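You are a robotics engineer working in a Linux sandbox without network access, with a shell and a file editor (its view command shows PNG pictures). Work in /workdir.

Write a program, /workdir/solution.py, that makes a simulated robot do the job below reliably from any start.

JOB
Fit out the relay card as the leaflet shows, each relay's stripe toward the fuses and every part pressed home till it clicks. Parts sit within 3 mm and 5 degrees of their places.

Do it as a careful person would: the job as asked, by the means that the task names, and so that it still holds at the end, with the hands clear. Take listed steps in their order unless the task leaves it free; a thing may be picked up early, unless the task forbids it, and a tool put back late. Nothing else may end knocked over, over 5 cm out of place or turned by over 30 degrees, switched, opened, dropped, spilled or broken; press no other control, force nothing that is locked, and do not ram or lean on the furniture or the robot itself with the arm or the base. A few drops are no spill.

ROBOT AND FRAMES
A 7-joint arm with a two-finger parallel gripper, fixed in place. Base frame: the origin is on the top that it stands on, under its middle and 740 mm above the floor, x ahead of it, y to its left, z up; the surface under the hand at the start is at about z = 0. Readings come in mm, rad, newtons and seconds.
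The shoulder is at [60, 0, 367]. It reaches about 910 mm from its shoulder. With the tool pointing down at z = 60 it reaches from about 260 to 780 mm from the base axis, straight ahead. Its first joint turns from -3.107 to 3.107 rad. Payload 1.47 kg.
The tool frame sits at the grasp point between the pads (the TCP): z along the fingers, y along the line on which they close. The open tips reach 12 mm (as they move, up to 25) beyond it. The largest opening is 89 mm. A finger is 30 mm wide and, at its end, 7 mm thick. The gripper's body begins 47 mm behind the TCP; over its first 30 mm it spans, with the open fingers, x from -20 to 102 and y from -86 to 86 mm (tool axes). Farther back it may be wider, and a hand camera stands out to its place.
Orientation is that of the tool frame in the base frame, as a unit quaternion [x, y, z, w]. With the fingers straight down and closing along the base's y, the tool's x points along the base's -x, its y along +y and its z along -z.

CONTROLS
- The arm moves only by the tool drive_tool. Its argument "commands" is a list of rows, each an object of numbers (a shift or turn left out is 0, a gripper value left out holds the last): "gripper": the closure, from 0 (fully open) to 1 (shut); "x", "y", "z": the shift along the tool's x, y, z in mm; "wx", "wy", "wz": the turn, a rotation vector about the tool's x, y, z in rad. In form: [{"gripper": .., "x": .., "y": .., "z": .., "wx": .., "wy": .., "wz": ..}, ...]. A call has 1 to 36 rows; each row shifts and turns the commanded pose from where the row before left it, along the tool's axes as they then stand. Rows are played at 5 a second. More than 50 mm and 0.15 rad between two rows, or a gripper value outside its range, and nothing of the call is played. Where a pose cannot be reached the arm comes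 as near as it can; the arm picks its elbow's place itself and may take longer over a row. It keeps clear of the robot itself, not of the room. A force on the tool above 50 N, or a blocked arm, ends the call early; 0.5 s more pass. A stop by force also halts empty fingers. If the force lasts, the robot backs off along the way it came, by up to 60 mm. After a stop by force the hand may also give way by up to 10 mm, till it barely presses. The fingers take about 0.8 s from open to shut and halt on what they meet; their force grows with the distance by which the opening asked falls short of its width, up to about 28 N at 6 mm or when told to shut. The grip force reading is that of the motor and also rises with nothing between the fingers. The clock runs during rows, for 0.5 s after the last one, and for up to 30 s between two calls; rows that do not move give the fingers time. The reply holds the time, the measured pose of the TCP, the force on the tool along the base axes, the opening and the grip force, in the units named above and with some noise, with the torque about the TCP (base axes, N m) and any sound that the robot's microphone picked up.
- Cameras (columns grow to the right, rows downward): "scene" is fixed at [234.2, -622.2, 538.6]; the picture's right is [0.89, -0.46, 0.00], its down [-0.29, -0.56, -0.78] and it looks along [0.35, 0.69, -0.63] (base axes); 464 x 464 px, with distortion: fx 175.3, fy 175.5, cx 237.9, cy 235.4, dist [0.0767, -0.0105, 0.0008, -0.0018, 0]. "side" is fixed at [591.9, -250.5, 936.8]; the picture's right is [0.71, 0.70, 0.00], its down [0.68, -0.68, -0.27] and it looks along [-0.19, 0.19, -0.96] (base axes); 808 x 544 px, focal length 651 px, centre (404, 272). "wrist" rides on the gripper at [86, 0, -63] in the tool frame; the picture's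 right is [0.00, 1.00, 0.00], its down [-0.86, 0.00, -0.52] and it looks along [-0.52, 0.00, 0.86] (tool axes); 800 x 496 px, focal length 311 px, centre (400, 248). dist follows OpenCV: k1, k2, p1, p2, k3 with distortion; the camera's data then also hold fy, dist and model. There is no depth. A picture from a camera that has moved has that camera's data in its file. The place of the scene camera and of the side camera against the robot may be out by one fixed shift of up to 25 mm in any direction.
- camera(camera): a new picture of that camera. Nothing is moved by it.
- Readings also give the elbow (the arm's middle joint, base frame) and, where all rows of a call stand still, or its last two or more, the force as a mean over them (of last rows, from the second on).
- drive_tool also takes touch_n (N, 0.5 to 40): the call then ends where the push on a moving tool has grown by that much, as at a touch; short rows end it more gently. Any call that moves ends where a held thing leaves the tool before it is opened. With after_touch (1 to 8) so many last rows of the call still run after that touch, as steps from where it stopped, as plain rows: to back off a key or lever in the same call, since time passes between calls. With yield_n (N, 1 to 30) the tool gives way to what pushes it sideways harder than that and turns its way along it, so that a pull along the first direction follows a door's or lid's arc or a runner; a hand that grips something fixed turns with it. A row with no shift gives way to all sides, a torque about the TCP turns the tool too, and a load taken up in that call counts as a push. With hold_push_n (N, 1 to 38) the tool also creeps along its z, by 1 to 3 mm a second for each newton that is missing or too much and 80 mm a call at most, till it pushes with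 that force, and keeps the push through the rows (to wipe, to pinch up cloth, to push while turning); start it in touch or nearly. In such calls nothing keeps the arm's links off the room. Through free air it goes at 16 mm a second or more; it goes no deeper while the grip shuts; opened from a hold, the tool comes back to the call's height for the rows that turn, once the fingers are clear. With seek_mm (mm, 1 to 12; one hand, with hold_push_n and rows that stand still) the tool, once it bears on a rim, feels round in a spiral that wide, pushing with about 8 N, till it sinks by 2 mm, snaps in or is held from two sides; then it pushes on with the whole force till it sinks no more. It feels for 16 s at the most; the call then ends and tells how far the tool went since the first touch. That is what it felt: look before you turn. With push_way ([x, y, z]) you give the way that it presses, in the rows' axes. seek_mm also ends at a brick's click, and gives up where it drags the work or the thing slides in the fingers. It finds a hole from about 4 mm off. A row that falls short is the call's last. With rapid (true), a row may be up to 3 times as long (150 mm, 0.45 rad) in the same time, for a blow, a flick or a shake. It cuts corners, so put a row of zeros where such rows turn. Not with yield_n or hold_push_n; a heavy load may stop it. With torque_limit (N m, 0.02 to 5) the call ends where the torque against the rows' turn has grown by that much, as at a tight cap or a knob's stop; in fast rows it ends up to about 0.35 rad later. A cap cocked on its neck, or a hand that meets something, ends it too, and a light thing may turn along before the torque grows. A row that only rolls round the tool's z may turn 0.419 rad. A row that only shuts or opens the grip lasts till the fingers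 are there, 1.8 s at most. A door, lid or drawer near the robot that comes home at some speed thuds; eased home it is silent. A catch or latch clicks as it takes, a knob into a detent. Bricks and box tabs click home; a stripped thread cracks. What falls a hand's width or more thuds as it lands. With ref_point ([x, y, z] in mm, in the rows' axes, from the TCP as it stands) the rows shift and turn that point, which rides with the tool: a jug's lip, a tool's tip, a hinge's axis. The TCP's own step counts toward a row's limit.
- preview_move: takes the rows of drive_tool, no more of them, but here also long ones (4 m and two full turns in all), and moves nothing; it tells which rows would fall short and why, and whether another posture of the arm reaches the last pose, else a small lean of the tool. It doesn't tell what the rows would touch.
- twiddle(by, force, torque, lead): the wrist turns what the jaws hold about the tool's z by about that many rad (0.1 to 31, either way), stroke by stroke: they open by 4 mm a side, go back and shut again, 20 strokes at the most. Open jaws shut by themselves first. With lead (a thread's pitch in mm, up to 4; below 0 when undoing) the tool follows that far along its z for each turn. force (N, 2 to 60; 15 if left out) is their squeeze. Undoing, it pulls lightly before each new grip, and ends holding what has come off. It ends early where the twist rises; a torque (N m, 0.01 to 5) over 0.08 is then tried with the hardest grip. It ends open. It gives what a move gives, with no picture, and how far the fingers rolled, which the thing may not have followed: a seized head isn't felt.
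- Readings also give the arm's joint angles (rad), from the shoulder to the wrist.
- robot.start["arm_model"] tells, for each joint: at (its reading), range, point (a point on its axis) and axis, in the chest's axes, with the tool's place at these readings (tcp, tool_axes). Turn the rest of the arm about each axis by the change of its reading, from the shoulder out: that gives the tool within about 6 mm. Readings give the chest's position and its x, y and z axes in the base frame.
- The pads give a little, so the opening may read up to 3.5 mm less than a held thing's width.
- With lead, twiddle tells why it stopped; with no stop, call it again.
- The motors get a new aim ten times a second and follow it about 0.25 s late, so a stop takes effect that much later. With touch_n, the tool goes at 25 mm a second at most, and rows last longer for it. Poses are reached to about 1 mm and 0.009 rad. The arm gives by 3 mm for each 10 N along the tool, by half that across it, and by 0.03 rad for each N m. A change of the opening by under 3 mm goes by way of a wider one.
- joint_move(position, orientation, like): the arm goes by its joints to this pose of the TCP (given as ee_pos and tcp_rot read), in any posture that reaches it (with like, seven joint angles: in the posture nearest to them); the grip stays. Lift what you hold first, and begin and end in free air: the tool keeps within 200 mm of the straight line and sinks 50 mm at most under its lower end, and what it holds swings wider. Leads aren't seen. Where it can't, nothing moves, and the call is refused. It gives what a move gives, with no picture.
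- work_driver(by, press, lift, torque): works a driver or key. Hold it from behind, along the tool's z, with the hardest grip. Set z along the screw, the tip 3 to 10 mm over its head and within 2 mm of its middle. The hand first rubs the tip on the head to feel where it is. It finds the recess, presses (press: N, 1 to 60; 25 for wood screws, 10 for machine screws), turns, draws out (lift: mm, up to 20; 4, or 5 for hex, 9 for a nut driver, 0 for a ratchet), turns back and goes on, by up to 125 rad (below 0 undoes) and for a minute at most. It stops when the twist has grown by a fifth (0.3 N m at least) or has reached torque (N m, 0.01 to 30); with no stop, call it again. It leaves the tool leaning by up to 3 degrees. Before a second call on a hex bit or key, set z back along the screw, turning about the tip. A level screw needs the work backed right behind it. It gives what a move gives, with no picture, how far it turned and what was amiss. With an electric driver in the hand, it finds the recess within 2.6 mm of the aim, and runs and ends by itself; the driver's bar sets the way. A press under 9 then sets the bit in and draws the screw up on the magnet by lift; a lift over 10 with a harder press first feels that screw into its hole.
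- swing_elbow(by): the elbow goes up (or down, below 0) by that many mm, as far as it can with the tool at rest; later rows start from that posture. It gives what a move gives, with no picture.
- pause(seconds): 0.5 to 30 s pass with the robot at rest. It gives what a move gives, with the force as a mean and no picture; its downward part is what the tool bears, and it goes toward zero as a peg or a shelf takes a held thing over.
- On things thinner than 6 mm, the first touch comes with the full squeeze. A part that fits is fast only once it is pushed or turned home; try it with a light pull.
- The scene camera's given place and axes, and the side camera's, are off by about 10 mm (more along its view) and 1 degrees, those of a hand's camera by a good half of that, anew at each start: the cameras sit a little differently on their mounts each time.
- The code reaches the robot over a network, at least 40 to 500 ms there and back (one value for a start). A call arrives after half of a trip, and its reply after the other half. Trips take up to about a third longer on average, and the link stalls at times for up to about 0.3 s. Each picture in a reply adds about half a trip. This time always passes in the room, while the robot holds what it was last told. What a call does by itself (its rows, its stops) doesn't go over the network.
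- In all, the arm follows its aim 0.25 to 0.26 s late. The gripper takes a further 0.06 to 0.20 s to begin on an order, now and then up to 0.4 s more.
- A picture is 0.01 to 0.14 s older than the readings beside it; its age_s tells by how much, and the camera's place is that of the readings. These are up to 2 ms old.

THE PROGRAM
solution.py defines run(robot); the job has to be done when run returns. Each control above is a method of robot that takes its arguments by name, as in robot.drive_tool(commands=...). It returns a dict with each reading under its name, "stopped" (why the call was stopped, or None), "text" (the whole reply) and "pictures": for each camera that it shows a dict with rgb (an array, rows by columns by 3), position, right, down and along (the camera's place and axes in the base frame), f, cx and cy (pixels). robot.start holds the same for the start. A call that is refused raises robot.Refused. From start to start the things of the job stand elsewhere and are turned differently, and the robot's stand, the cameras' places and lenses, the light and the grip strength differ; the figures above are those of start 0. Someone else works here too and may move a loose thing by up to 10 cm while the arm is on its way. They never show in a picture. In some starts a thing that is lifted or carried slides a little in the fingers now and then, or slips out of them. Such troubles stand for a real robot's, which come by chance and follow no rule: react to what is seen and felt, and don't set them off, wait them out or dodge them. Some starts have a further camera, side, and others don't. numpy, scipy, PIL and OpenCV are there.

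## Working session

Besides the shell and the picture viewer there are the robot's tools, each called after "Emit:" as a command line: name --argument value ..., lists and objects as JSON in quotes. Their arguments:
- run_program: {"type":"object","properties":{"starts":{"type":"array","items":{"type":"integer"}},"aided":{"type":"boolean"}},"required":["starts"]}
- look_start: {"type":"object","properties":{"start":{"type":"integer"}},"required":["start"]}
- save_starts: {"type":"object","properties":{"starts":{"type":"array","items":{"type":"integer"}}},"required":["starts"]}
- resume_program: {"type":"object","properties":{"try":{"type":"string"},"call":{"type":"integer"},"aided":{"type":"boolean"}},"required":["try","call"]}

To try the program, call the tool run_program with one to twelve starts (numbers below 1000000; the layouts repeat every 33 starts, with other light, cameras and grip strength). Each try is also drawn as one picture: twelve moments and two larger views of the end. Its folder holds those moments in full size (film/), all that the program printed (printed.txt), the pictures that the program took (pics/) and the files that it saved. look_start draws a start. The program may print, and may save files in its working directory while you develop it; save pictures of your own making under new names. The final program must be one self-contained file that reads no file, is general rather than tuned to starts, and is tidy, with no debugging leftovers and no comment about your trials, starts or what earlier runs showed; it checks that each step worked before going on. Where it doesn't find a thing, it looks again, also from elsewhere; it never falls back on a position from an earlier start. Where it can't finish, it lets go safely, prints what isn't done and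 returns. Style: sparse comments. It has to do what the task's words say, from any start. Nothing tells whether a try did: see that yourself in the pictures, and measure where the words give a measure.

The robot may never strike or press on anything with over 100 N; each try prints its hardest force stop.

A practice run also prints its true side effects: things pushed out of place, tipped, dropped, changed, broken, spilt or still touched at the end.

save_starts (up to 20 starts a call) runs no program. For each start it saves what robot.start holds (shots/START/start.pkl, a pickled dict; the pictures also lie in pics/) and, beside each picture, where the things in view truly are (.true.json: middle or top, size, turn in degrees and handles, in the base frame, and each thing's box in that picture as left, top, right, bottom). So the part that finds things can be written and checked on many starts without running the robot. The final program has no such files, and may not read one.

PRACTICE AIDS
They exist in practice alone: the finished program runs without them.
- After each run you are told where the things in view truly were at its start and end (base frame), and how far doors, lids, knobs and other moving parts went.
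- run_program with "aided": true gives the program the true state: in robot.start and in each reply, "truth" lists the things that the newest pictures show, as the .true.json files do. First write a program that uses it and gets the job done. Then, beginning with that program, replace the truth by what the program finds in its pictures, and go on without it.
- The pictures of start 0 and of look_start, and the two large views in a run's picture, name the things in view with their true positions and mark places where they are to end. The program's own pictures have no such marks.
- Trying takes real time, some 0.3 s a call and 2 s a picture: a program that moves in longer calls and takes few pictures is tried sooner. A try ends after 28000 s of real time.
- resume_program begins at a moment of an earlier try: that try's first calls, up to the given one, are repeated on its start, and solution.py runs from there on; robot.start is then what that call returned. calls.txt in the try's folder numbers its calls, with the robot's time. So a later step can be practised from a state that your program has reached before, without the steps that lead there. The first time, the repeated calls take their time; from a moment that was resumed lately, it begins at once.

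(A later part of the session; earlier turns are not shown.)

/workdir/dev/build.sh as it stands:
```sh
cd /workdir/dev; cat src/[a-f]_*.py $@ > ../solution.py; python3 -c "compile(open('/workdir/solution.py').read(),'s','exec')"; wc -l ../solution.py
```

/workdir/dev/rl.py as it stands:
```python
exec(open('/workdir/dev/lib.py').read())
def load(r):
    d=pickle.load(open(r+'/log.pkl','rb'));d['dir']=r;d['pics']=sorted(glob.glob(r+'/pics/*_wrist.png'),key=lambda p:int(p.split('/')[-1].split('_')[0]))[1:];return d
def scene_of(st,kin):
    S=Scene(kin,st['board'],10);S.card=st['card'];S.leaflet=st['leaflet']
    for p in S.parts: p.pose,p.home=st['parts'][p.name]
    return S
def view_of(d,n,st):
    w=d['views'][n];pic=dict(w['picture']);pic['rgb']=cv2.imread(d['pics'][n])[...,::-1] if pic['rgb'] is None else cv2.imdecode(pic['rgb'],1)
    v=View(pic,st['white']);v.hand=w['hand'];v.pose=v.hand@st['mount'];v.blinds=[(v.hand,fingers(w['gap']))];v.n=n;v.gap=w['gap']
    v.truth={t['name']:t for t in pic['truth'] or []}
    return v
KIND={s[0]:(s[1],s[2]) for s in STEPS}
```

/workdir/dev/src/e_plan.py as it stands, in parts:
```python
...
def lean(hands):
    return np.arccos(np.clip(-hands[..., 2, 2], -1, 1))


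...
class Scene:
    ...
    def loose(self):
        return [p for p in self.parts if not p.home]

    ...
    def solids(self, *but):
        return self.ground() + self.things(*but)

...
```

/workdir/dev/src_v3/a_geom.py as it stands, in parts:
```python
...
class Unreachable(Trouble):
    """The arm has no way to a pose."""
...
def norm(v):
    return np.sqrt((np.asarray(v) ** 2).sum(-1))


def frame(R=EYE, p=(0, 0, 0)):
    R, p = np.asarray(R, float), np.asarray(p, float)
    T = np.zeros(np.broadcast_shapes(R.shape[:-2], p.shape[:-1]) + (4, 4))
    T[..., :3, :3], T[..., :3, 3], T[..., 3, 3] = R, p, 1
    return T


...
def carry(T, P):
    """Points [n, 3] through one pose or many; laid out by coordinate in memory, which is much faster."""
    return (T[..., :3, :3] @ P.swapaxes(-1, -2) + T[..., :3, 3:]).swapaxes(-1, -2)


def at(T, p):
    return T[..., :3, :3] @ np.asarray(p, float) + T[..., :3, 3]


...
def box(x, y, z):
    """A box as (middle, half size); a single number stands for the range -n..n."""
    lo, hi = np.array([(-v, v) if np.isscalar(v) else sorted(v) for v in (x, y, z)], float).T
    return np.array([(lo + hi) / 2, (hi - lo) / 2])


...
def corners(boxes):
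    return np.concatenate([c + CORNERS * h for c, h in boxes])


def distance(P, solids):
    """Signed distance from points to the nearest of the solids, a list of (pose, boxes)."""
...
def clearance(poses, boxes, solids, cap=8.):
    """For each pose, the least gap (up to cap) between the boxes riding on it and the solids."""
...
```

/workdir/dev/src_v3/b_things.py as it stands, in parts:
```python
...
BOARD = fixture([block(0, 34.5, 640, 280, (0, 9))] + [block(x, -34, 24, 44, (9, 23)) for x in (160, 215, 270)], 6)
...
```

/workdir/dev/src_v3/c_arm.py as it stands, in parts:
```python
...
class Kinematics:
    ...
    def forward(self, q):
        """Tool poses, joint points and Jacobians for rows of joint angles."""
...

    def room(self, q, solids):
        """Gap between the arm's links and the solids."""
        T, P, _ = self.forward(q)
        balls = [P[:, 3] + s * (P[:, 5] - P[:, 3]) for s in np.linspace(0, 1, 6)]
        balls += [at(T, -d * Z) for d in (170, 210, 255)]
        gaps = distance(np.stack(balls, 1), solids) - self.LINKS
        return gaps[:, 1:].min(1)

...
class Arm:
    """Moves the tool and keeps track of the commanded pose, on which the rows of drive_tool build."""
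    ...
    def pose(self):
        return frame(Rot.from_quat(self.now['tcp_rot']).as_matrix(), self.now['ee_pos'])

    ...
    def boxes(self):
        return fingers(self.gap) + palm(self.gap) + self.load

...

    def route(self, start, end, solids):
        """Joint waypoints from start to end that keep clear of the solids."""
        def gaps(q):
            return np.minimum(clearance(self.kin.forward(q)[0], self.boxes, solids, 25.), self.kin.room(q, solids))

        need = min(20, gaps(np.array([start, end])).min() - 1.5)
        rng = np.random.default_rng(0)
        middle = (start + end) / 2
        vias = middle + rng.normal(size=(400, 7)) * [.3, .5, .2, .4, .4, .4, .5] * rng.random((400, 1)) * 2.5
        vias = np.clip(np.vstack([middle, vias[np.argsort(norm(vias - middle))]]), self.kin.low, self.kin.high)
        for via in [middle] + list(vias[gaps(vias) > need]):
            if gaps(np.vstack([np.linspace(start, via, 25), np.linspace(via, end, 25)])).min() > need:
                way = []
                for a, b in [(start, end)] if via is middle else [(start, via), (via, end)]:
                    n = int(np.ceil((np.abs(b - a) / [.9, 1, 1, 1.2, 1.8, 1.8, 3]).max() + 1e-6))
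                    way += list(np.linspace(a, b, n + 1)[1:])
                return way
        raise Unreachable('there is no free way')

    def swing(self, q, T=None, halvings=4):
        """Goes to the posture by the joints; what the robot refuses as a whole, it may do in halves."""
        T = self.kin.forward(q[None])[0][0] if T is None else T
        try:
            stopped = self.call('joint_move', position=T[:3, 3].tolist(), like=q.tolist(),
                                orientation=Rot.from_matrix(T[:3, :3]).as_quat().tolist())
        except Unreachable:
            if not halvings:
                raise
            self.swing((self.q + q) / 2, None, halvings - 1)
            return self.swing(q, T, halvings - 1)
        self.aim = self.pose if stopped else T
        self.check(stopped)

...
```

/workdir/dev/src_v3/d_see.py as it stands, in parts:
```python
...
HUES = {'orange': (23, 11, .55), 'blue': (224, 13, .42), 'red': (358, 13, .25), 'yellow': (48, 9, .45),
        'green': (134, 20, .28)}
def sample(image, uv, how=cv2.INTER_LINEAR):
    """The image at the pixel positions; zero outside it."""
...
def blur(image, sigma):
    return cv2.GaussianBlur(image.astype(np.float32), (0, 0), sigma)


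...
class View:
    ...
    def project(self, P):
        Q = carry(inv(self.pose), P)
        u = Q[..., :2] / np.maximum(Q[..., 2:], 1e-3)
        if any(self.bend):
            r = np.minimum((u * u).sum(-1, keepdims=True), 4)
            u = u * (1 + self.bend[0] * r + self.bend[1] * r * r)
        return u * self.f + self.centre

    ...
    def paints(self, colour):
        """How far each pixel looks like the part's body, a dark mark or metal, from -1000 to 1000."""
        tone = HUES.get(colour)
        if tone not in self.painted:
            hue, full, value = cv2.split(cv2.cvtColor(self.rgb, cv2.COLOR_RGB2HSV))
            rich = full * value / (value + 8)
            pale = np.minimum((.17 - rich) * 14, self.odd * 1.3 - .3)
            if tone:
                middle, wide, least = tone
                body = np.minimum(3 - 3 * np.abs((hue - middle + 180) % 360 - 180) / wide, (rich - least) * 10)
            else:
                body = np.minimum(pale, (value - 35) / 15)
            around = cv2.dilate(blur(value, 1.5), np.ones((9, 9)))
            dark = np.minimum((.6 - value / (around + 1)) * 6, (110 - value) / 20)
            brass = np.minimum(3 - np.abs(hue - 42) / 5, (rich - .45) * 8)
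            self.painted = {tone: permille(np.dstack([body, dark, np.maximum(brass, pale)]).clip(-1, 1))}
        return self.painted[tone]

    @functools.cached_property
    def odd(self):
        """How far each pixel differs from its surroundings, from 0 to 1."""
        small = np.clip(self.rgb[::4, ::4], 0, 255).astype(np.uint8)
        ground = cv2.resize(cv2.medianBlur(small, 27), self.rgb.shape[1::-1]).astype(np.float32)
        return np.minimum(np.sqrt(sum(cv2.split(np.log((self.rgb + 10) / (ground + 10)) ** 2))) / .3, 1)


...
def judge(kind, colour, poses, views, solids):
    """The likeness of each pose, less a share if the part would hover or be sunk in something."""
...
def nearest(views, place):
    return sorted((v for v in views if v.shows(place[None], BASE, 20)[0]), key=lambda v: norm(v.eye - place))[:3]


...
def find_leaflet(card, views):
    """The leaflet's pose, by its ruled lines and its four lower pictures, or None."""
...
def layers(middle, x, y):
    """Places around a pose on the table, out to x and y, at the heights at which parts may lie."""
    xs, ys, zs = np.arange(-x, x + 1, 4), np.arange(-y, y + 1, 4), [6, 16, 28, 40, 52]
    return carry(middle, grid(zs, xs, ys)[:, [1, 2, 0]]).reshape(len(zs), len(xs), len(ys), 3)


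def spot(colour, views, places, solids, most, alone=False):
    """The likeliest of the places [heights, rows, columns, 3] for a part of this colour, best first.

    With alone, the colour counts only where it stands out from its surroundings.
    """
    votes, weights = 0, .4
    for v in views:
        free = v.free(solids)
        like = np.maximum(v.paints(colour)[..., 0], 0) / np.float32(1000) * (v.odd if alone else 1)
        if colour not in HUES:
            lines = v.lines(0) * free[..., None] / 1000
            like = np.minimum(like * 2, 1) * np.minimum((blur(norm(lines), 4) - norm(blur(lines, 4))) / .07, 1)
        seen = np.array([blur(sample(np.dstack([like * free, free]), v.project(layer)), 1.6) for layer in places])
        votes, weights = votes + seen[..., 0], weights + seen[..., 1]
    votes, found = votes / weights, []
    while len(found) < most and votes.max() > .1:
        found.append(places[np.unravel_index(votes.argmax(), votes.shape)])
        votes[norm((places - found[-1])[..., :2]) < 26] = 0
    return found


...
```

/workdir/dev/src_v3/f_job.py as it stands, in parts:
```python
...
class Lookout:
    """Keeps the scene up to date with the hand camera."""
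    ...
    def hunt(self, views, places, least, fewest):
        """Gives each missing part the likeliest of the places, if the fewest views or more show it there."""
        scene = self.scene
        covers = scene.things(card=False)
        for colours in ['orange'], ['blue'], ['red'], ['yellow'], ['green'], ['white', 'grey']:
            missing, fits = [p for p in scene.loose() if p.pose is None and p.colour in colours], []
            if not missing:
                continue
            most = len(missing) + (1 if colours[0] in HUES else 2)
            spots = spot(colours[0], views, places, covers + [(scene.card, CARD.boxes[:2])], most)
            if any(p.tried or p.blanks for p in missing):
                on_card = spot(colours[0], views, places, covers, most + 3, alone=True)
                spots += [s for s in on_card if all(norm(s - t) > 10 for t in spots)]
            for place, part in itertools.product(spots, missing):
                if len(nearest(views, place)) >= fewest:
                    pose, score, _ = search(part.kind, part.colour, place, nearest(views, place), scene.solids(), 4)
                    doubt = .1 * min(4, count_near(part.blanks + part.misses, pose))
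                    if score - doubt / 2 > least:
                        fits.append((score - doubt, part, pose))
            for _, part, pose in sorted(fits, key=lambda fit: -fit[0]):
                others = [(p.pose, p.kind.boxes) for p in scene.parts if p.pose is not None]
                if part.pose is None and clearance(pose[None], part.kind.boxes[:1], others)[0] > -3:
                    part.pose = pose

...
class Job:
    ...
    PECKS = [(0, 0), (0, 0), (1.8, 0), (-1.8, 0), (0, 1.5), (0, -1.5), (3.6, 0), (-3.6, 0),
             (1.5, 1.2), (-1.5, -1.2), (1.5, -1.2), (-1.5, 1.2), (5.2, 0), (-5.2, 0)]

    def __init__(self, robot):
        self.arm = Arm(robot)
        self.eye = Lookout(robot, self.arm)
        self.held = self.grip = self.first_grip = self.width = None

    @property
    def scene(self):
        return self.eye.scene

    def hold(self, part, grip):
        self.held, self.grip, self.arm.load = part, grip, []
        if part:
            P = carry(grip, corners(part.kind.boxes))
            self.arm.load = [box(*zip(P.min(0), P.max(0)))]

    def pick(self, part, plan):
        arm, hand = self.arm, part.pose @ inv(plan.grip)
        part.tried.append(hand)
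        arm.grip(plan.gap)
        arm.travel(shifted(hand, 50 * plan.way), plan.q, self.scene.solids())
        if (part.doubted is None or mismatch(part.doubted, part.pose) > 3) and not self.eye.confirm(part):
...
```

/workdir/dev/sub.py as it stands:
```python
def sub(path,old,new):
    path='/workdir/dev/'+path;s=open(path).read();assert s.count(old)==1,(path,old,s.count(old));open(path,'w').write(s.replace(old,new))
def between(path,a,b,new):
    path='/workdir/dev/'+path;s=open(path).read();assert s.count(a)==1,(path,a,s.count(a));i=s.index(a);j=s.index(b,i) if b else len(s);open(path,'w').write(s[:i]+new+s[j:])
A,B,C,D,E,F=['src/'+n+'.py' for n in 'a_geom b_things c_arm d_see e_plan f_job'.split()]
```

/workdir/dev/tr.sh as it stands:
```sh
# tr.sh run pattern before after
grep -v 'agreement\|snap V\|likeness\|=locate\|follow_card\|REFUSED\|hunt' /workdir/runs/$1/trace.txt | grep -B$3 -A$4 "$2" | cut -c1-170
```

```bash
cd /workdir/dev; cat > /tmp/e5.py <<'E'
exec(open('/workdir/dev/sub.py').read())
between(D,'''    votes, weights = 0, .4
    for v in views:
        free = v.free(solids)''','''    votes, found = votes / weights, []''','''    votes, weights = 0, 1.
    for v in views:
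        free = v.free(solids)
        like = np.maximum(v.paints(colour)[..., 0], 0) / np.float32(1000) * (v.odd if alone else 1)
        if colour not in HUES:
            lines = v.lines(0) * free[..., None] / 1000
            angular = np.minimum((blur(norm(lines), 4) - norm(blur(lines, 4))) / .14, 1)
            like = angular * (np.minimum(like * 2, 1) + np.clip((.17 - v.tones[1]) * 14, 0, 1)) / 2
        both = np.dstack([like * free, free])
        seen = np.array([blur(sample(both, v.project(layer)), 1.6 if colour in HUES else 2.4) for layer in places])
        votes, weights = votes + seen[..., 0], weights + seen[..., 1]
''')
sub(D,"votes.max() > .1:","votes.max() > .06:")
sub(D,'''            hue, full, value = cv2.split(cv2.cvtColor(self.rgb, cv2.COLOR_RGB2HSV))
            rich = full * value / (value + 8)
''','''            hue, rich, value = self.tones
''')
sub(D,'''    @functools.cached_property
    def odd(self):''','''    @property
    def tones(self):
        """Hue, saturation and brightness."""
        hue, full, value = cv2.split(cv2.cvtColor(self.rgb, cv2.COLOR_RGB2HSV))
        return hue, full * value / (value + 8), value

    @functools.cached_property
    def odd(self):''')
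sub(F,"(1 if colours[0] in HUES else 2)","(1 if colours[0] in HUES else 4)")
sub(F,"nearest(views, place), scene.solids(), 4)","nearest(views, place), scene.solids(), 5)")
E
python3 /tmp/e5.py; cat > t_hunt.py <<'E'
exec(open('/workdir/dev/rl.py').read());exec(open('/workdir/dev/src/f_job.py').read())
n=bad=0;t0=time.time();sc=[]
for r in sorted(glob.glob('/workdir/runs/%s*'%sys.argv[2]))[int(sys.argv[1])::2]:
    d=load(r);kin=Kinematics(d['start']);k=0
    for l in d['log']:
        if l['f']!='hunt' or len(l['args'][1])!=6: continue
        k+=1
        if k>1 and not('162' in r and k<7): continue
        st=l['state'];S=scene_of(st,kin);vs=[view_of(d,a[1],st) for a in l['args'][1]];tr={}
        S.leaflet=find_leaflet(S.board,vs)
        for v in vs: tr.update(v.truth)
        for p in S.loose(): p.pose=None
        eye=Lookout.__new__(Lookout);eye.scene=S;eye.hunt(vs,layers(S.board,560,340),.45,1)
        for p in S.loose():
            if p.name not in tr: continue
            e=None if p.pose is None else norm(at(p.pose,[0,0,-p.kind.legs/2])-tr[p.name]['centre']);n+=1
            if e is None or e>7: bad+=1;print(r[-7:],k,p.name,tr[p.name]['centre'],e,p.pose is not None and judge(p.kind,p.colour,p.pose[None],nearest(vs,p.pose[:3,3]),S.solids(p)))
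print(n,bad,time.time()-t0)
E
(python3 t_hunt.py 0 '01[68]' > p1.txt & python3 t_hunt.py 1 '01[68]' > p2.txt; wait); cat p1.txt p2.txt
```

```text
tart155 1 short terminal block [701.0, 123.0, 13.0] None False
80 1 287.59261536598206
92 0 334.2164828777313
```

```bash
cd /workdir/dev; for r in ../runs/018*; do grep -v 'agreement\|snap V\|likeness\|=locate\|follow_card\|REFUSED\|hunt' $r/trace.txt | awk -v r=${r: -3} '/^  pick/{p=$0} /left the tool/{print r, p; print "     ", $0}' | cut -c1-130; done; sh tr.sh 018_start162 "insert Trouble('it has slid too" 12 22;  sh tr.sh 018_start141 "^  press" 22 12
```

```text
138   pick  yellow fuse Plan c1.2 w29 g43 tilt90 at[ 0.   0.  22.6] way[ 0. -0.  1.]
       #207 drive n5  [708.5 220.   76.7] F [ 0.3 -0.1 -0.3] g 0.2 22.3 @2: the held thing left the tool 
138   pick  yellow fuse Plan c2.0 w29 g43 tilt90 at[ 0.   0.  22.6] way[ 0. -0.  1.]
         #233 joint n0  [709.  220.2 132.7] F [-0.7 -0.2 -0.2] g 0.1 15.3 the held thing left the tool 
138   pick  yellow fuse Plan c2.7 w29 g43 tilt90 at[-12.    0.   22.6] way[ 0. -0.  1.]
       #257 drive n5  [722.4 221.   74.7] F [-1.2  0.5  0.2] g 0.0 23.0 @1: the held thing left the tool 
138   pick  long terminal block Plan c0.9 w15 g29 tilt0 at[ 0.   0.  23.6] way[ 0. -0.  1.]
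         #476 joint n0  [406.2 183.6 145.8] F [-0.4  1.  -0.1] g 0.0 22.9 the held thing left the tool 
140   pick  yellow fuse Plan c5.4 w29 g43 tilt30 at[-12.   0.  24.] way[-0. -0.  1.]
         #321 drive n10 10 [ 349.7 -275.9   70.4] F [-0.3 -1.1 -0.4] g 0.0 12.8 @9: the held thing left the tool 
144   pick  white relay Plan c0.9 w28 g42 tilt8 at[ 0.   0.  21.9] way[-0.  0.  1.]
         #142 drive n2  [372.2 116.8 108.7] F [ 0.3 -0.3  0.7] g 0.0 20.1 @2: the held thing left the tool 
149   pick  yellow fuse Plan c1.6 w29 g43 tilt90 at[ 0.   0.  22.6] way[ 0. -0.  1.]
         #197 joint n0  [192.  401.9 132.5] F [ 0.  -0.3 -0.6] g 0.1 22.6 the held thing left the tool thud
149   pick  green fuse Plan c4.8 w29 g43 tilt30 at[-12.   0.  24.] way[-0. -0.  1.]
         #333 joint n0  [196.1 387.3 145.6] F [-0.3  0.6  0.2] g 0.0 22.8 the held thing left the tool 
162   pick  blue relay Plan c1.4 w28 g42 tilt8 at[ 0.   0.  21.9] way[-0. -0.  1.]
       #108 drive n5  [448.5 -16.6 152.6] F [ 0.5 -0.1  0.4] g 0.0 21.3 @1: the held thing left the tool 
162   pick  yellow fuse Plan c4.4 w29 g35 tilt82 at[-12.   0.  24.] way[ 0. -0.  1.]
         #240 joint n0  [417.1 247.  167.3] F [-0.9  0.2  0.1] g 0.0 23.1 the held thing left the tool thud
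    search  grey [178.2 147.   40. ] [V55 V56] .. 4 -> [T[181.4 129.2  39.9] r[ 88.   69.8 -68.2] 0.01 0.00] 1s
  plan  yellow fuse True -> Plan c5.3 w29 g43 tilt30 at[-12.    0.   23.3] way[0. 0. 1.] 4s
  pick  yellow fuse Plan c5.3 w29 g43 tilt30 at[-12.    0.   23.3] way[0. 0. 1.]
   #300 drive n4  [296.7 263.6  86.1] F [ 0.7 -0.7  0.7] g 43.3 0.1  
   confirm  yellow fuse -> True 2s
   #302 drive n6 4 [298.1 261.2  61.8] F [0.2 0.1 0.5] g 43.3 0.1  
   #303 drive n7 4 [298.3 261.1  39.3] F [ 0.1 -0.4 -0.1] g 43.3 0.1  
   #304 drive n3 4 [298.4 261.5  35.8] F [-0.3 -0.9  0.1] g 43.3 0.0  
   #305 drive n5  [298.4 261.5  35.8] F [ 0.6 -1.1  0.2] g 28.7 27.8  
   #306 drive n10 10 [299.1 261.1  84.1] F [-0.3 -0.1  0.2] g 28.7 28.2  
  insert  yellow fuse
   in_hand  yellow T[-12.5   0.   23. ] r[  -0. -150.   -0.] V59 -> T[-16.   -0.1  27. ] r[  -0.1 -150.    -0.1] 1s
   !! insert Trouble('it has slid too far in the fingers')
  !! attempt Trouble('it has slid too far in the fingers')
 set_down 
  #317 drive n5  [296.8 263.3  78.2] F [ 0.1 -0.6 -0.4] g 28.7 28.1  
  #318 drive n8 3 [296.3 261.6  45.1] F [-0.4  0.  -0.4] g 28.7 27.7  
  #319 drive n18 2.5 [296.4 262.   41.9] F [0.4 0.1 1.2] g 28.7 28.1 @6: touch 
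  let_go  40.70
   #320 drive n5  [296.4 262.   41.8] F [-0.1  1.2  0.2] g 41.1 0.1  
   #321 drive n6  [295.6 261.4  84.6] F [0.1 0.  0.3] g 41.1 0.0  
 survey 
  find_leaflet T[428.4 -38.8  -0.3] r[ -0.    0.  -44.6] [V60 V61 V62 V63 V64 V65] -> T[559.8 118.6  -0.3] r[-29.1  11.8 -43.1] 5s
   search  grey [586.1  69.7   5.7] [V63 V60 V62] .. 4 -> [T[583.8  82.6   7.5] r[-18.2  84.6  20.1] 0.48 0.36] 1s
   search  grey [ 371.3 -398.4   51.7] [V63] .. 4 -> [T[ 368.9 -409.5   55.7] r[-66.2 -95.9  55.8] 0.43 0.43] 0s
   search  grey [560.5  89.3   5.7] [V63 V60 V61] .. 4 -> [T[570.9  80.6  12.9] r[163.3  58.8  -2.2] 0.40 0.33] 2s
 attempt  yellow fuse
  locate  yellow fuse
   search  yellow [309.8 254.4  14.5] [V66 V67 V68] .. -> [T[311.5 252.7  13.5] r[-110.9   29.5  110.5] 1.33 0.74] 2s
  plan  yellow fuse True -> Plan c8.2 w29 g43 tilt30 at[-12.    0.   23.3] way[0. 0. 1.] 2s
  pick  yellow fuse Plan c8.2 w29 g43 tilt30 at[-12.    0.   23.3] way[0. 0. 1.]
   #359 drive n4  [299.3 259.7  85.2] F [-0.3  0.1  1.1] g 43.1 0.0  
   confirm  yellow fuse -> True 3s
   #361 drive n6 4 [298.2 259.5  61.3] F [ 0.6  0.5 -0.1] g 43.1 0.1  
   #362 drive n7 4 [299.8 259.2  40.1] F [0.  0.5 0.3] g 43.1 0.0  
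   #199 drive n4  [ 349.5 -265.    86.4] F [ 0.  -0.3 -0.2] g 43.3 0.1  
   confirm  red fuse -> True 2s
   #201 drive n6 4 [ 350.1 -264.7   62.3] F [ 0.2  0.  -0.7] g 43.3 0.0  
   #202 drive n7 4 [ 350.3 -263.9   40. ] F [-0.9 -0.5  0.3] g 43.3 0.1  
   #203 drive n3 4 [ 349.9 -264.9   35.7] F [-0.5  0.4  0.4] g 43.3 0.0  
   #204 drive n5  [ 350.  -264.9   36.1] F [0.4 0.3 0.6] g 29.4 27.6  
   #205 drive n10 10 [ 349.3 -265.4   85.8] F [-1.3  0.  -0.2] g 29.4 27.9  
  insert  red fuse
   in_hand  red T[-11.8   0.   24.3] r[  -0. -150.   -0.] V41 -> T[-14.1  -0.   27. ] r[  -0.  -150.6   -0.1] 1s
   in_hand  red T[-11.8   0.   24.3] r[  -0. -150.   -0.] V42 -> T[-14.6  -0.   27.6] r[  -0.1 -150.1   -0.1] 1s
   #213 drive n4 12 [ 196.3 -375.3   83.5] F [ 0.8  1.  -0.7] g 28.6 27.7  
   #214 drive n15 9 [ 195.8 -375.2   72.6] F [0.  0.6 0.4] g 28.6 27.9 @12: touch 
   drive_home  67.94 12.00
    #215 drive n13 18.6 [ 196.  -376.    70.8] F [ 0.3  0.9 -0.1] g 28.6 27.6 @11: touch 
    #216 drive n15 27.1 [ 196.1 -375.8   70.5] F [-0.5  1.6  2.8] g 28.6 27.6 @13: touch 
   =drive_home -> True 14s
   let_go  38.00
    #217 drive n5  [ 196.1 -375.6   69.8] F [0.8 0.6 0.3] g 38.3 0.0  
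 =attempt -> False 103s
 attempt  red fuse
  locate  red fuse
   search  red [ 196.1 -349.2   54. ] [V43 V44 V45] .. -> [T[ 196.1 -348.4   55.3] r[-0.4 -0.8 90.2] 1.00 0.58] 4s
  press  red fuse
   #235 drive n4 8 [ 195.8 -347.8   99.5] F [-0.1 -0.2  0.3] g 0.0 21.5  
   #236 drive n25 32 [ 196.2 -349.7   86.5] F [-0.7  0.5  2.8] g 0.0 21.5 @24: touch snap
  inspect  [red fuse]
    misfit  red fuse -> 0.70 0s
   seated  red fuse [V46 V47 V48] -> True 1s
  =inspect -> [] 31s
 =attempt -> True 91s
 attempt  yellow fuse
  locate  yellow fuse
   search  yellow [ 389.6 -721.4   13.1] [V49 V50 V51] .. -> [T[ 389.9 -721.7   13.5] r[ 35.8  85.6 -35.1] 1.30 0.84] 4s
  plan  yellow fuse True -> None 2s
  plan  yellow fuse False -> Plan c3.1 w29 g43 tilt120 at[-12.    0.   22.6] way[-0. -0.  1.] 2s
```

```bash
cd /workdir/dev; cat > t_carry.py <<'E'
exec(open('/workdir/dev/rl.py').read())
rows=[]
for r in sorted(glob.glob('/workdir/runs/%s*'%sys.argv[1])):
    d=pickle.load(open(r+'/log.pkl','rb'));kin=Kinematics(d['start']);prev=None;B=d['end']['board']
    for l in d['log']:
        if 'n' not in l: continue
        o=l['out']
        if l['f']=='joint_move' and prev and prev['grasp_force']>20 and prev['finger_gap']>4:
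            q=np.linspace(prev['joint angles'],o['joint angles'],20);P=at(kin.forward(q)[0],25*Z)
            out=distance(P*[1,1,0],[(B,[BOARD.boxes[0]])]);ends=max(out[0],out[-1])
            rows.append((r[-3:],l['n'],out.max(),ends,P[:,2].max(),P[out.argmax()].round(),o['time_s']-prev['time_s']))
        prev=o
print(len(rows),np.percentile([x[4] for x in rows],[50,90,99,100]),np.percentile([x[2] for x in rows],[50,90,99,100]),np.percentile([x[6] for x in rows],[50,90,100]))
for x in rows:
    if x[2]>x[3]+40 or x[4]>230: print(x[0],x[1],'out %.0f ends %.0f z %.0f'%x[2:5],x[5])
E
python3 t_carry.py '01[68]'
```

```text
424 [132.83 261.5  477.85 544.89] [  0.22  66.2  153.15 221.21] [2.6 3.5 9.3]
100 258 out 221 ends 184 z 425 [512. 402. 297.]
100 259 out 184 ends 184 z 425 [586. 314. 425.]
100 260 out 130 ends 130 z 325 [575. 229. 325.]
103 314 out 82 ends 40 z 545 [ 386. -532.  348.]
103 315 out 84 ends 49 z 545 [ 547. -534.  430.]
103 316 out 49 ends 49 z 311 [ 581. -499.  311.]
103 457 out 49 ends 49 z 255 [ 298. -498.  255.]
103 458 out 62 ends 49 z 527 [ 362. -512.  346.]
103 459 out 65 ends 65 z 527 [ 507. -515.  423.]
103 460 out 65 ends 65 z 423 [ 511. -516.  410.]
103 461 out 33 ends 33 z 301 [ 540. -483.  301.]
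104 368 out 48 ends 35 z 246 [455. 499. 168.]
104 369 out 35 ends 35 z 246 [584. 486. 246.]
106 752 out 4 ends 4 z 253 [530. 454. 144.]
106 753 out -0 ends -0 z 253 [481. 246. 122.]
115 94 out 0 ends 0 z 268 [188. 372. 268.]
115 95 out 0 ends 0 z 268 [ 40. 372. 132.]
rt2 269 out 0 ends 0 z 262 [406. 141. 132.]
rt2 270 out 0 ends 0 z 262 [391. -42. 121.]
rt2 338 out 56 ends 37 z 441 [653.  63. 331.]
rt2 339 out 39 ends 37 z 441 [683.   9. 406.]
rt2 340 out 30 ends 30 z 331 [678.   2. 331.]
rt2 408 out 70 ends 51 z 452 [668.  68. 335.]
rt2 409 out 55 ends 51 z 452 [706.   9. 406.]
rt2 410 out 0 ends 0 z 233 [443. -95. 122.]
t99 245 out 95 ends 80 z 434 [588. 182. 351.]
t99 246 out 84 ends 80 z 434 [630. 125. 395.]
t99 247 out 76 ends 76 z 337 [630. 115. 337.]
t99 248 out 19 ends 19 z 233 [584.  79. 233.]
t99 384 out 123 ends 109 z 452 [616. 194. 357.]
t99 385 out 113 ends 109 z 452 [670. 127. 412.]
t99 386 out 105 ends 105 z 352 [675. 110. 352.]
t99 387 out 43 ends 43 z 243 [636.  60. 243.]
140 217 out 37 ends 30 z 254 [ 438. -472.  204.]
140 218 out 30 ends 30 z 254 [ 430. -525.  254.]
140 368 out 48 ends 41 z 256 [ 448. -496.  216.]
140 369 out 41 ends 41 z 256 [ 441. -539.  256.]
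140 438 out 67 ends 59 z 257 [ 467. -508.  216.]
140 439 out 59 ends 59 z 257 [ 460. -553.  257.]
141 207 out 62 ends 56 z 255 [ 462. -490.  214.]
141 208 out 56 ends 56 z 255 [ 455. -536.  255.]
141 303 out 51 ends 12 z 297 [ 451. -507.  190.]
141 304 out 13 ends 12 z 297 [ 413. -628.  282.]
143 270 out 151 ends 145 z 478 [ 601. -154.  400.]
143 271 out 154 ends 146 z 478 [ 604. -227.  419.]
143 272 out 146 ends 146 z 365 [ 596. -259.  365.]
143 273 out 75 ends 75 z 249 [ 525. -313.  249.]
143 339 out 27 ends 16 z 258 [ 477. -311.  193.]
143 340 out 16 ends 16 z 258 [ 466. -364.  258.]
144 307 out 0 ends 0 z 249 [ 601. -358.  249.]
144 308 out 0 ends 0 z 249 [ 601. -358.  249.]
144 377 out 0 ends 0 z 249 [ 613. -370.  249.]
144 378 out 0 ends 0 z 249 [ 613. -370.  249.]
146 193 out 93 ends 93 z 317 [635. 543. 317.]
146 194 out 93 ends 93 z 317 [635. 543. 317.]
146 300 out 62 ends 60 z 374 [779. 109. 277.]
146 301 out 60 ends 60 z 374 [815. 112. 374.]
149 265 out 13 ends -0 z 306 [486. 463. 165.]
149 266 out -0 ends -0 z 306 [444. 247. 121.]
155 375 out 47 ends 20 z 295 [453. 497. 172.]
155 376 out 20 ends 20 z 295 [625. 470. 295.]
162 309 out 24 ends 24 z 261 [ 623. -331.  261.]
162 310 out 24 ends 24 z 261 [ 623. -331.  261.]
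162 314 out 29 ends 29 z 266 [ 621. -341.  266.]
162 315 out 29 ends 29 z 266 [ 621. -341.  266.]
162 368 out 28 ends 28 z 263 [ 625. -335.  263.]
162 369 out 28 ends 28 z 263 [ 625. -335.  263.]
162 735 out 104 ends 104 z 233 [419. 362. 210.]
162 736 out 90 ends 83 z 233 [439. 323. 211.]
```

View /workdir/runs/018_start140/film.png

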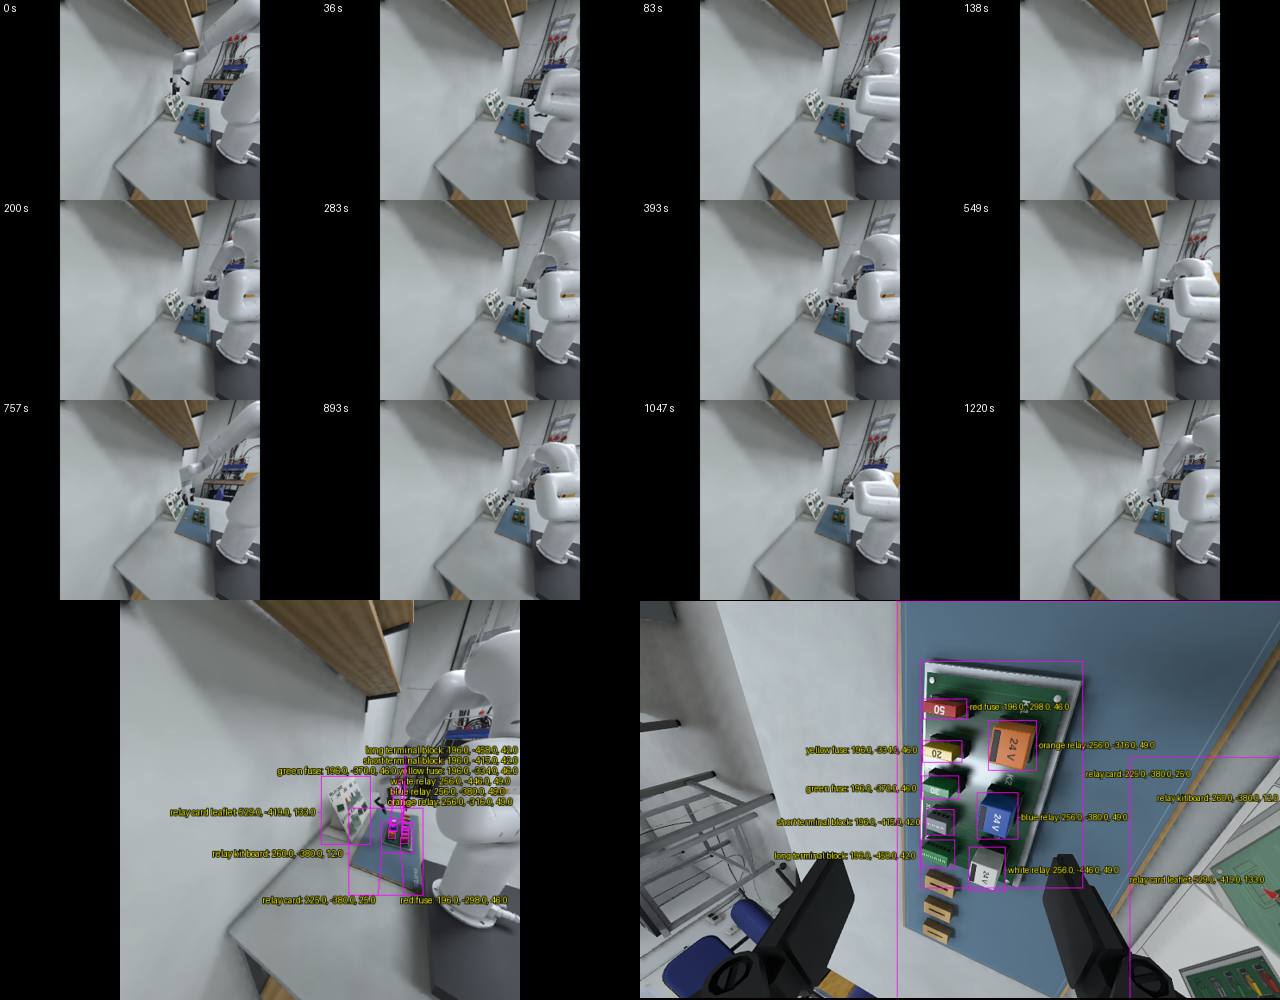

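```bash
cd /workdir/dev; cat > t_carry2.py <<'E'
exec(open('/workdir/dev/rl.py').read())
cases=[]
for r in sorted(glob.glob('/workdir/runs/01[68]*')):
    d=pickle.load(open(r+'/log.pkl','rb'));kin=Kinematics(d['start']);prev=None;cur=None
    for l in d['log']:
        if l.get('state'): st=l['state']
        if l['f']=='pick': name=l['args'][1][1];grip=l['args'][2][1];width=l['args'][2][2]
        if l['f'] in('insert','set_down'): what=l['f']
        if 'n' not in l: continue
        o=l['out']
        if l['f']=='joint_move' and prev and prev['grasp_force']>20 and prev['finger_gap']>4:
            if cur is None: cur=dict(r=r,kin=d['start']['arm_model'],start={k:v for k,v in d['start'].items() if k!='pictures'},st=st,name=name,grip=grip,width=width,what=what,qs=[prev['joint angles']],n=l['n'],gap=prev['finger_gap']);cases.append(cur)
            cur['qs'].append(o['joint angles'])
        else: cur=None
        prev=o
pickle.dump(cases,open('carry.pkl','wb'))
for c in cases:
    kin=Kinematics(c['start']);qs=np.array(c['qs']);q=np.vstack([np.linspace(a,b,20) for a,b in zip(qs,qs[1:])]);T=kin.forward(q)[0];z=at(T,25*Z)[:,2].max()
    if z>240: print(c['r'][-3:],c['name'][:8],c['what'][:3],'z%.0f'%z,'lean%.0f'%np.degrees(lean(T).max()),qs[0].round(1),qs[-1].round(1))
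print(len(cases),kin.low,kin.high)
E
python3 t_carry2.py
```

```text
100 red fuse ins z425 lean68 [ 1.   0.8 -0.2  1.8 -0.5  1.6  2.7] [ 0.9  0.1 -0.3  2.7  2.6 -0.6  2.6]
103 red fuse ins z545 lean74 [-1.9  0.7 -0.1  2.6 -1.3 -1.2 -0.2] [-0.4  1.   0.   1.  -0.2  1.6 -0.3]
103 yellow f ins z527 lean73 [-1.9  0.7 -0.   2.6 -1.4 -1.1 -0.2] [-0.4  0.9  0.   1.3 -0.2  1.5 -0.3]
104 green fu ins z246 lean61 [ 0.7  0.7  0.   2.5 -1.3 -1.1 -0.1] [0.5 0.6 0.  1.8 0.2 1.2 0.3]
106 green fu ins z253 lean54 [ 0.4  0.7  0.2  2.2 -1.8 -0.9  0.2] [0.4 0.8 0.  1.4 0.2 1.6 0.3]
115 orange r set z268 lean61 [ 0.   0.7  0.1  1.8  0.9  1.3 -2.5] [1.6 0.4 0.  2.  0.  1.2 0. ]
rt2 red fuse ins z262 lean61 [-0.4  0.7  0.   2.7 -1.3 -1.1 -0.3] [-0.3  0.3 -0.   2.3  0.3  1.1  0.3]
rt2 yellow f ins z441 lean67 [ 0.9  0.7 -0.   2.5  1.3 -1.1  0.1] [-0.3  0.4 -0.   2.1  0.2  1.1  0.3]
rt2 green fu ins z452 lean68 [ 0.9  0.7 -0.   2.5  1.4 -1.1  0.1] [-0.4  0.4 -0.   2.   0.2  1.2  0.3]
t99 red fuse ins z434 lean66 [ 1.3  0.8  0.1  2.3  1.9 -1.1 -0. ] [-0.2  0.2 -0.   2.4  0.3  1.   0.3]
t99 green fu ins z452 lean67 [ 1.3  0.8  0.1  2.3  1.9 -1.1 -0. ] [-0.3  0.3 -0.   2.2  0.3  1.1  0.3]
140 red fuse ins z254 lean61 [-0.   0.7 -0.1  2.5  1.4 -1.   0.1] [-1.2  0.3 -0.   2.2  0.2  1.1  0.2]
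140 yellow f ins z256 lean59 [-0.   0.7 -0.   2.5  1.4 -1.   0.1] [-1.3  0.4 -0.   2.1  0.2  1.2  0.2]
140 green fu ins z257 lean61 [-0.   0.7 -0.1  2.5  1.5 -1.   0.1] [-1.3  0.5  0.   1.9  0.1  1.2  0.2]
141 red fuse ins z255 lean60 [ 0.   0.7 -0.1  2.5  1.5 -1.   0.1] [-1.3  0.4 -0.   2.   0.2  1.2  0.2]
141 yellow f ins z297 lean60 [ 0.   0.7 -0.1  2.5  1.5 -1.   0.1] [-1.3  0.5 -0.   1.9  0.1  1.3  0.2]
143 yellow f ins z478 lean73 [ 0.7  0.7  0.   2.5  1.7 -1.1  0.1] [-1.1  0.3 -0.   2.2  0.2  1.1  0.3]
143 green fu ins z258 lean61 [ 0.4  0.7 -0.1  2.8  1.2 -1.1  0.4] [-1.1  0.4 -0.   2.1  0.2  1.2  0.2]
144 red fuse ins z249 lean60 [ 1.4  0.8  0.   2.2  2.  -1.1 -0.1] [-0.3  0.3 -0.   2.3  0.3  1.1  0.3]
144 yellow f ins z249 lean61 [ 1.4  0.8  0.   2.2  2.  -1.1 -0.1] [-0.3  0.4 -0.   2.2  0.2  1.1  0.3]
146 white re ins z317 lean60 [ 0.4  0.8  0.1  2.4 -1.6 -1.  -0. ] [ 0.7  0.8  0.   1.3 -0.4  1.4 -0.7]
146 yellow f ins z374 lean68 [-1.   1.3  1.   2.8 -0.1 -1.  -1.3] [ 0.5  0.6 -0.   1.7  0.2  1.3  0.3]
149 yellow f ins z306 lean61 [ 0.4  0.8  0.1  2.4 -1.6 -1.  -0. ] [ 0.5  0.6 -0.   1.7  0.2  1.3  0.3]
155 green fu ins z295 lean61 [ 0.7  0.7  0.   2.5 -1.3 -1.1 -0.1] [0.5 0.6 0.  1.8 0.2 1.2 0.3]
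162 yellow f ins z261 lean60 [ 1.5  0.8  0.   2.1  2.1 -1.2 -0.2] [-0.2  0.2 -0.   2.3  0.3  1.1  0.3]
162 yellow f set z266 lean60 [-0.2  0.2 -0.   2.3  0.3  1.1  0.3] [ 1.3  0.8  0.2  2.1  2.  -1.3 -0.1]
162 yellow f ins z263 lean60 [ 1.5  0.9  0.   2.1  2.1 -1.2 -0.2] [-0.2  0.2 -0.   2.3  0.3  1.1  0.3]
223 [-2.95 -1.92 -2.95  0.05 -2.95 -1.56 -2.95] [2.95 1.96 2.95 2.91 2.95 3.01 2.95]
```

```bash
cd /workdir/dev; cat > /tmp/e6.py <<'E'
exec(open('/workdir/dev/sub.py').read())
sub(C,'''    def room(self, q, solids):''','''    def bring(self, q, places):
        """The postures q with shoulder and elbow changed so that the TCP comes to the places."""
        q, joints = q.copy(), [0, 1, 3]
        for _ in range(8):
            T, _, J = self.forward(q)
            step = np.linalg.pinv(J[:, :3, joints], .02) @ (places - T[:, :3, 3])[..., None] / 300
            q[:, joints] += step[..., 0].clip(-.3, .3)
        return q.clip(self.low, self.high)

    def room(self, q, solids):''')
between(C,'    def route(self, start, end, solids):','    def swing(self','''    def ways(self, start, end):
        """Rows of joint waypoints, the better ones first; a load goes low and straight if it can."""
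        steps = np.linspace(start, end, 5)
        places = self.kin.forward(steps)[0][:, :3, 3]
        line = np.linspace(places[0], places[-1], 5)
        if not self.load or norm(places - line).max() < 60:
            yield [start, end]
        for lift, inward in (10, 0), (30, .15), (70, 0), (70, .25), (30, -.2):
            aims = line[1:-1] * [1 - inward, 1 - inward, 1] + lift * Z
            yield [start, *self.kin.bring(steps[1:-1], aims), end]
        yield [start, end]
        rng = np.random.default_rng(0)
        offsets = rng.normal(size=(400, 7)) * [.3, .5, .2, .4, .4, .4, .5] * rng.random((400, 1)) * 2.5
        for offset in sorted(offsets, key=norm):
            yield [start, np.clip(steps[2] + offset, self.kin.low, self.kin.high), end]

    def route(self, start, end, solids):
        """Joint waypoints from start to end that keep clear of the solids."""
        def least_gap(q):
            return min(clearance(self.kin.forward(q)[0], self.boxes, solids, 25.).min(), self.kin.room(q, solids).min())

        need = min(20, least_gap(np.array([start, end])) - 1.5)
        for way in self.ways(start, end):
            legs = list(zip(way, way[1:]))
            if least_gap(np.vstack([np.linspace(a, b, 60 // len(legs)) for a, b in legs])) > need:
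                counts = [int((np.abs(b - a) / [.9, 1, 1, 1.2, 1.8, 1.8, 3]).max()) + 1 for a, b in legs]
                return np.vstack([np.linspace(a, b, n + 1)[1:] for (a, b), n in zip(legs, counts)])
        raise Unreachable('there is no free way')

''')
E
python3 /tmp/e6.py; cat > t_carry3.py <<'E'
exec(open('/workdir/dev/rl.py').read())
cases=pickle.load(open('carry.pkl','rb'));R=[];t0=time.time()
for c in cases:
    class Rb: start=c['start']
    arm=Arm(Rb);kin=arm.kin;arm.now=dict(arm.now,finger_gap=c['gap']);S=scene_of(c['st'],kin)
    for p in S.parts:
        if p.name==c['name']: p.pose=None
    P=carry(c['grip'],corners(KIND[c['name']][0].boxes));arm.load=[box(*zip(P.min(0),P.max(0)))]
    a,b=np.array(c['qs'])[[0,-1]]
    try: qs=np.vstack([a,arm.route(a,b,S.solids()+[(frame(),[box(2000,2000,(-50,62))])])])
    except Trouble: print('none',c['r'],c['n']);continue
    q=np.vstack([np.linspace(a,b,20) for a,b in zip(qs,qs[1:])]);T=kin.forward(q)[0];P=at(T,25*Z);out=distance(P*[1,1,0],[(S.board,[BOARD.boxes[0]])])
    R.append((P[:,2].max(),out.max()-max(out[0],out[-1]),len(qs)-1,len(c['qs'])-1,np.degrees(lean(T).max())))
    if R[-1][0]>210 or R[-1][1]>30: print(c['r'][-3:],c['name'][:8],c['what'][:3],np.round(R[-1]),a.round(1),b.round(1))
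print(np.percentile(R,[50,90,99,100],axis=0),np.mean(R,0),time.time()-t0)
E
python3 t_carry3.py
```

```text
100 orange r ins [164.  37.   4.   3.  29.] [ 0.3  0.1 -0.   2.4  0.1  0.7  0.4] [-0.4  0.1  0.4  2.5  2.8 -0.5  1.8]
100 red fuse ins [340. 161.   2.   4.  68.] [ 1.   0.8 -0.2  1.8 -0.5  1.6  2.7] [ 0.9  0.1 -0.3  2.7  2.6 -0.6  2.6]
146 yellow f ins [375.  62.   2.   2.  68.] [-1.   1.3  1.   2.8 -0.1 -1.  -1.3] [ 0.5  0.6 -0.   1.7  0.2  1.3  0.3]
162 yellow f ins [263.  27.   3.   3.  60.] [ 1.5  0.8  0.   2.1  2.1 -1.2 -0.2] [-0.2  0.2 -0.   2.3  0.3  1.1  0.3]
162 yellow f set [265.  29.   3.   3.  60.] [-0.2  0.2 -0.   2.3  0.3  1.1  0.3] [ 1.3  0.8  0.2  2.1  2.  -1.3 -0.1]
162 yellow f ins [263.  28.   3.   3.  60.] [ 1.5  0.9  0.   2.1  2.1 -1.2 -0.2] [-0.2  0.2 -0.   2.3  0.3  1.1  0.3]
[[131.89   0.     2.     2.    18.91]
 [157.43   0.     4.     3.    60.88]
 [264.67  34.97   4.     4.    67.91]
 [375.36 160.8    4.     5.    68.36]] [136.71   2.07   2.53   1.9   26.79] 66.8661036491394
```

```bash
cd /workdir/dev && sh build.sh x_debug.py && python3 lint.py; wc -l src/*.py ../solution.py; ls /workdir /workdir/dev
```

```text
1709 ../solution.py
   150 src/a_geom.py
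   106 src/b_things.py
   257 src/c_arm.py
   376 src/d_see.py
   267 src/e_plan.py
   462 src/f_job.py
  1709 ../solution.py
  3327 total
/workdir:
dev
pics
runs
shots
solution.py
start0

/workdir/dev:
a.jpg
b.jpg
base0.py
build.sh
cal.pkl
card.py
carry.pkl
data.py
drops.pkl
err.pkl
fake.py
fit.txt
fit0.py
fits.pkl
hand.pkl
kin0.py
layouts.py
lib.py
lint.py
m1.py
m2.py
m3.py
m4.py
m5.py
m_side_0.jpg
m_side_1.jpg
m_side_2.jpg
m_wrist_0.jpg
m_wrist_1.jpg
m_wrist_2.jpg
p1.txt
p2.txt
rl.py
spot.txt
src
src_v1
src_v2
src_v3
sub.py
t.py
t_board.py
t_cal.py
t_card.py
t_carry.py
t_carry2.py
t_carry3.py
t_dims.py
t_drop.py
t_dropplan.py
t_err.py
t_fit.py
t_grey.py
t_hand.py
t_hand2.py
t_hand3.py
t_hand4.py
t_hunt.py
t_leaf.py
t_mem.py
t_ortho.py
t_peck.py
t_plan.py
t_show.py
t_spot.py
t_tex.py
t_tex2.py
t_true.py
tr.sh
truth.py
x1.pkl
x2.pkl
x3.pkl
x4.pkl
x5.pkl
x_collect.py
x_debug.py
x_exp.py
x_resume.py
```

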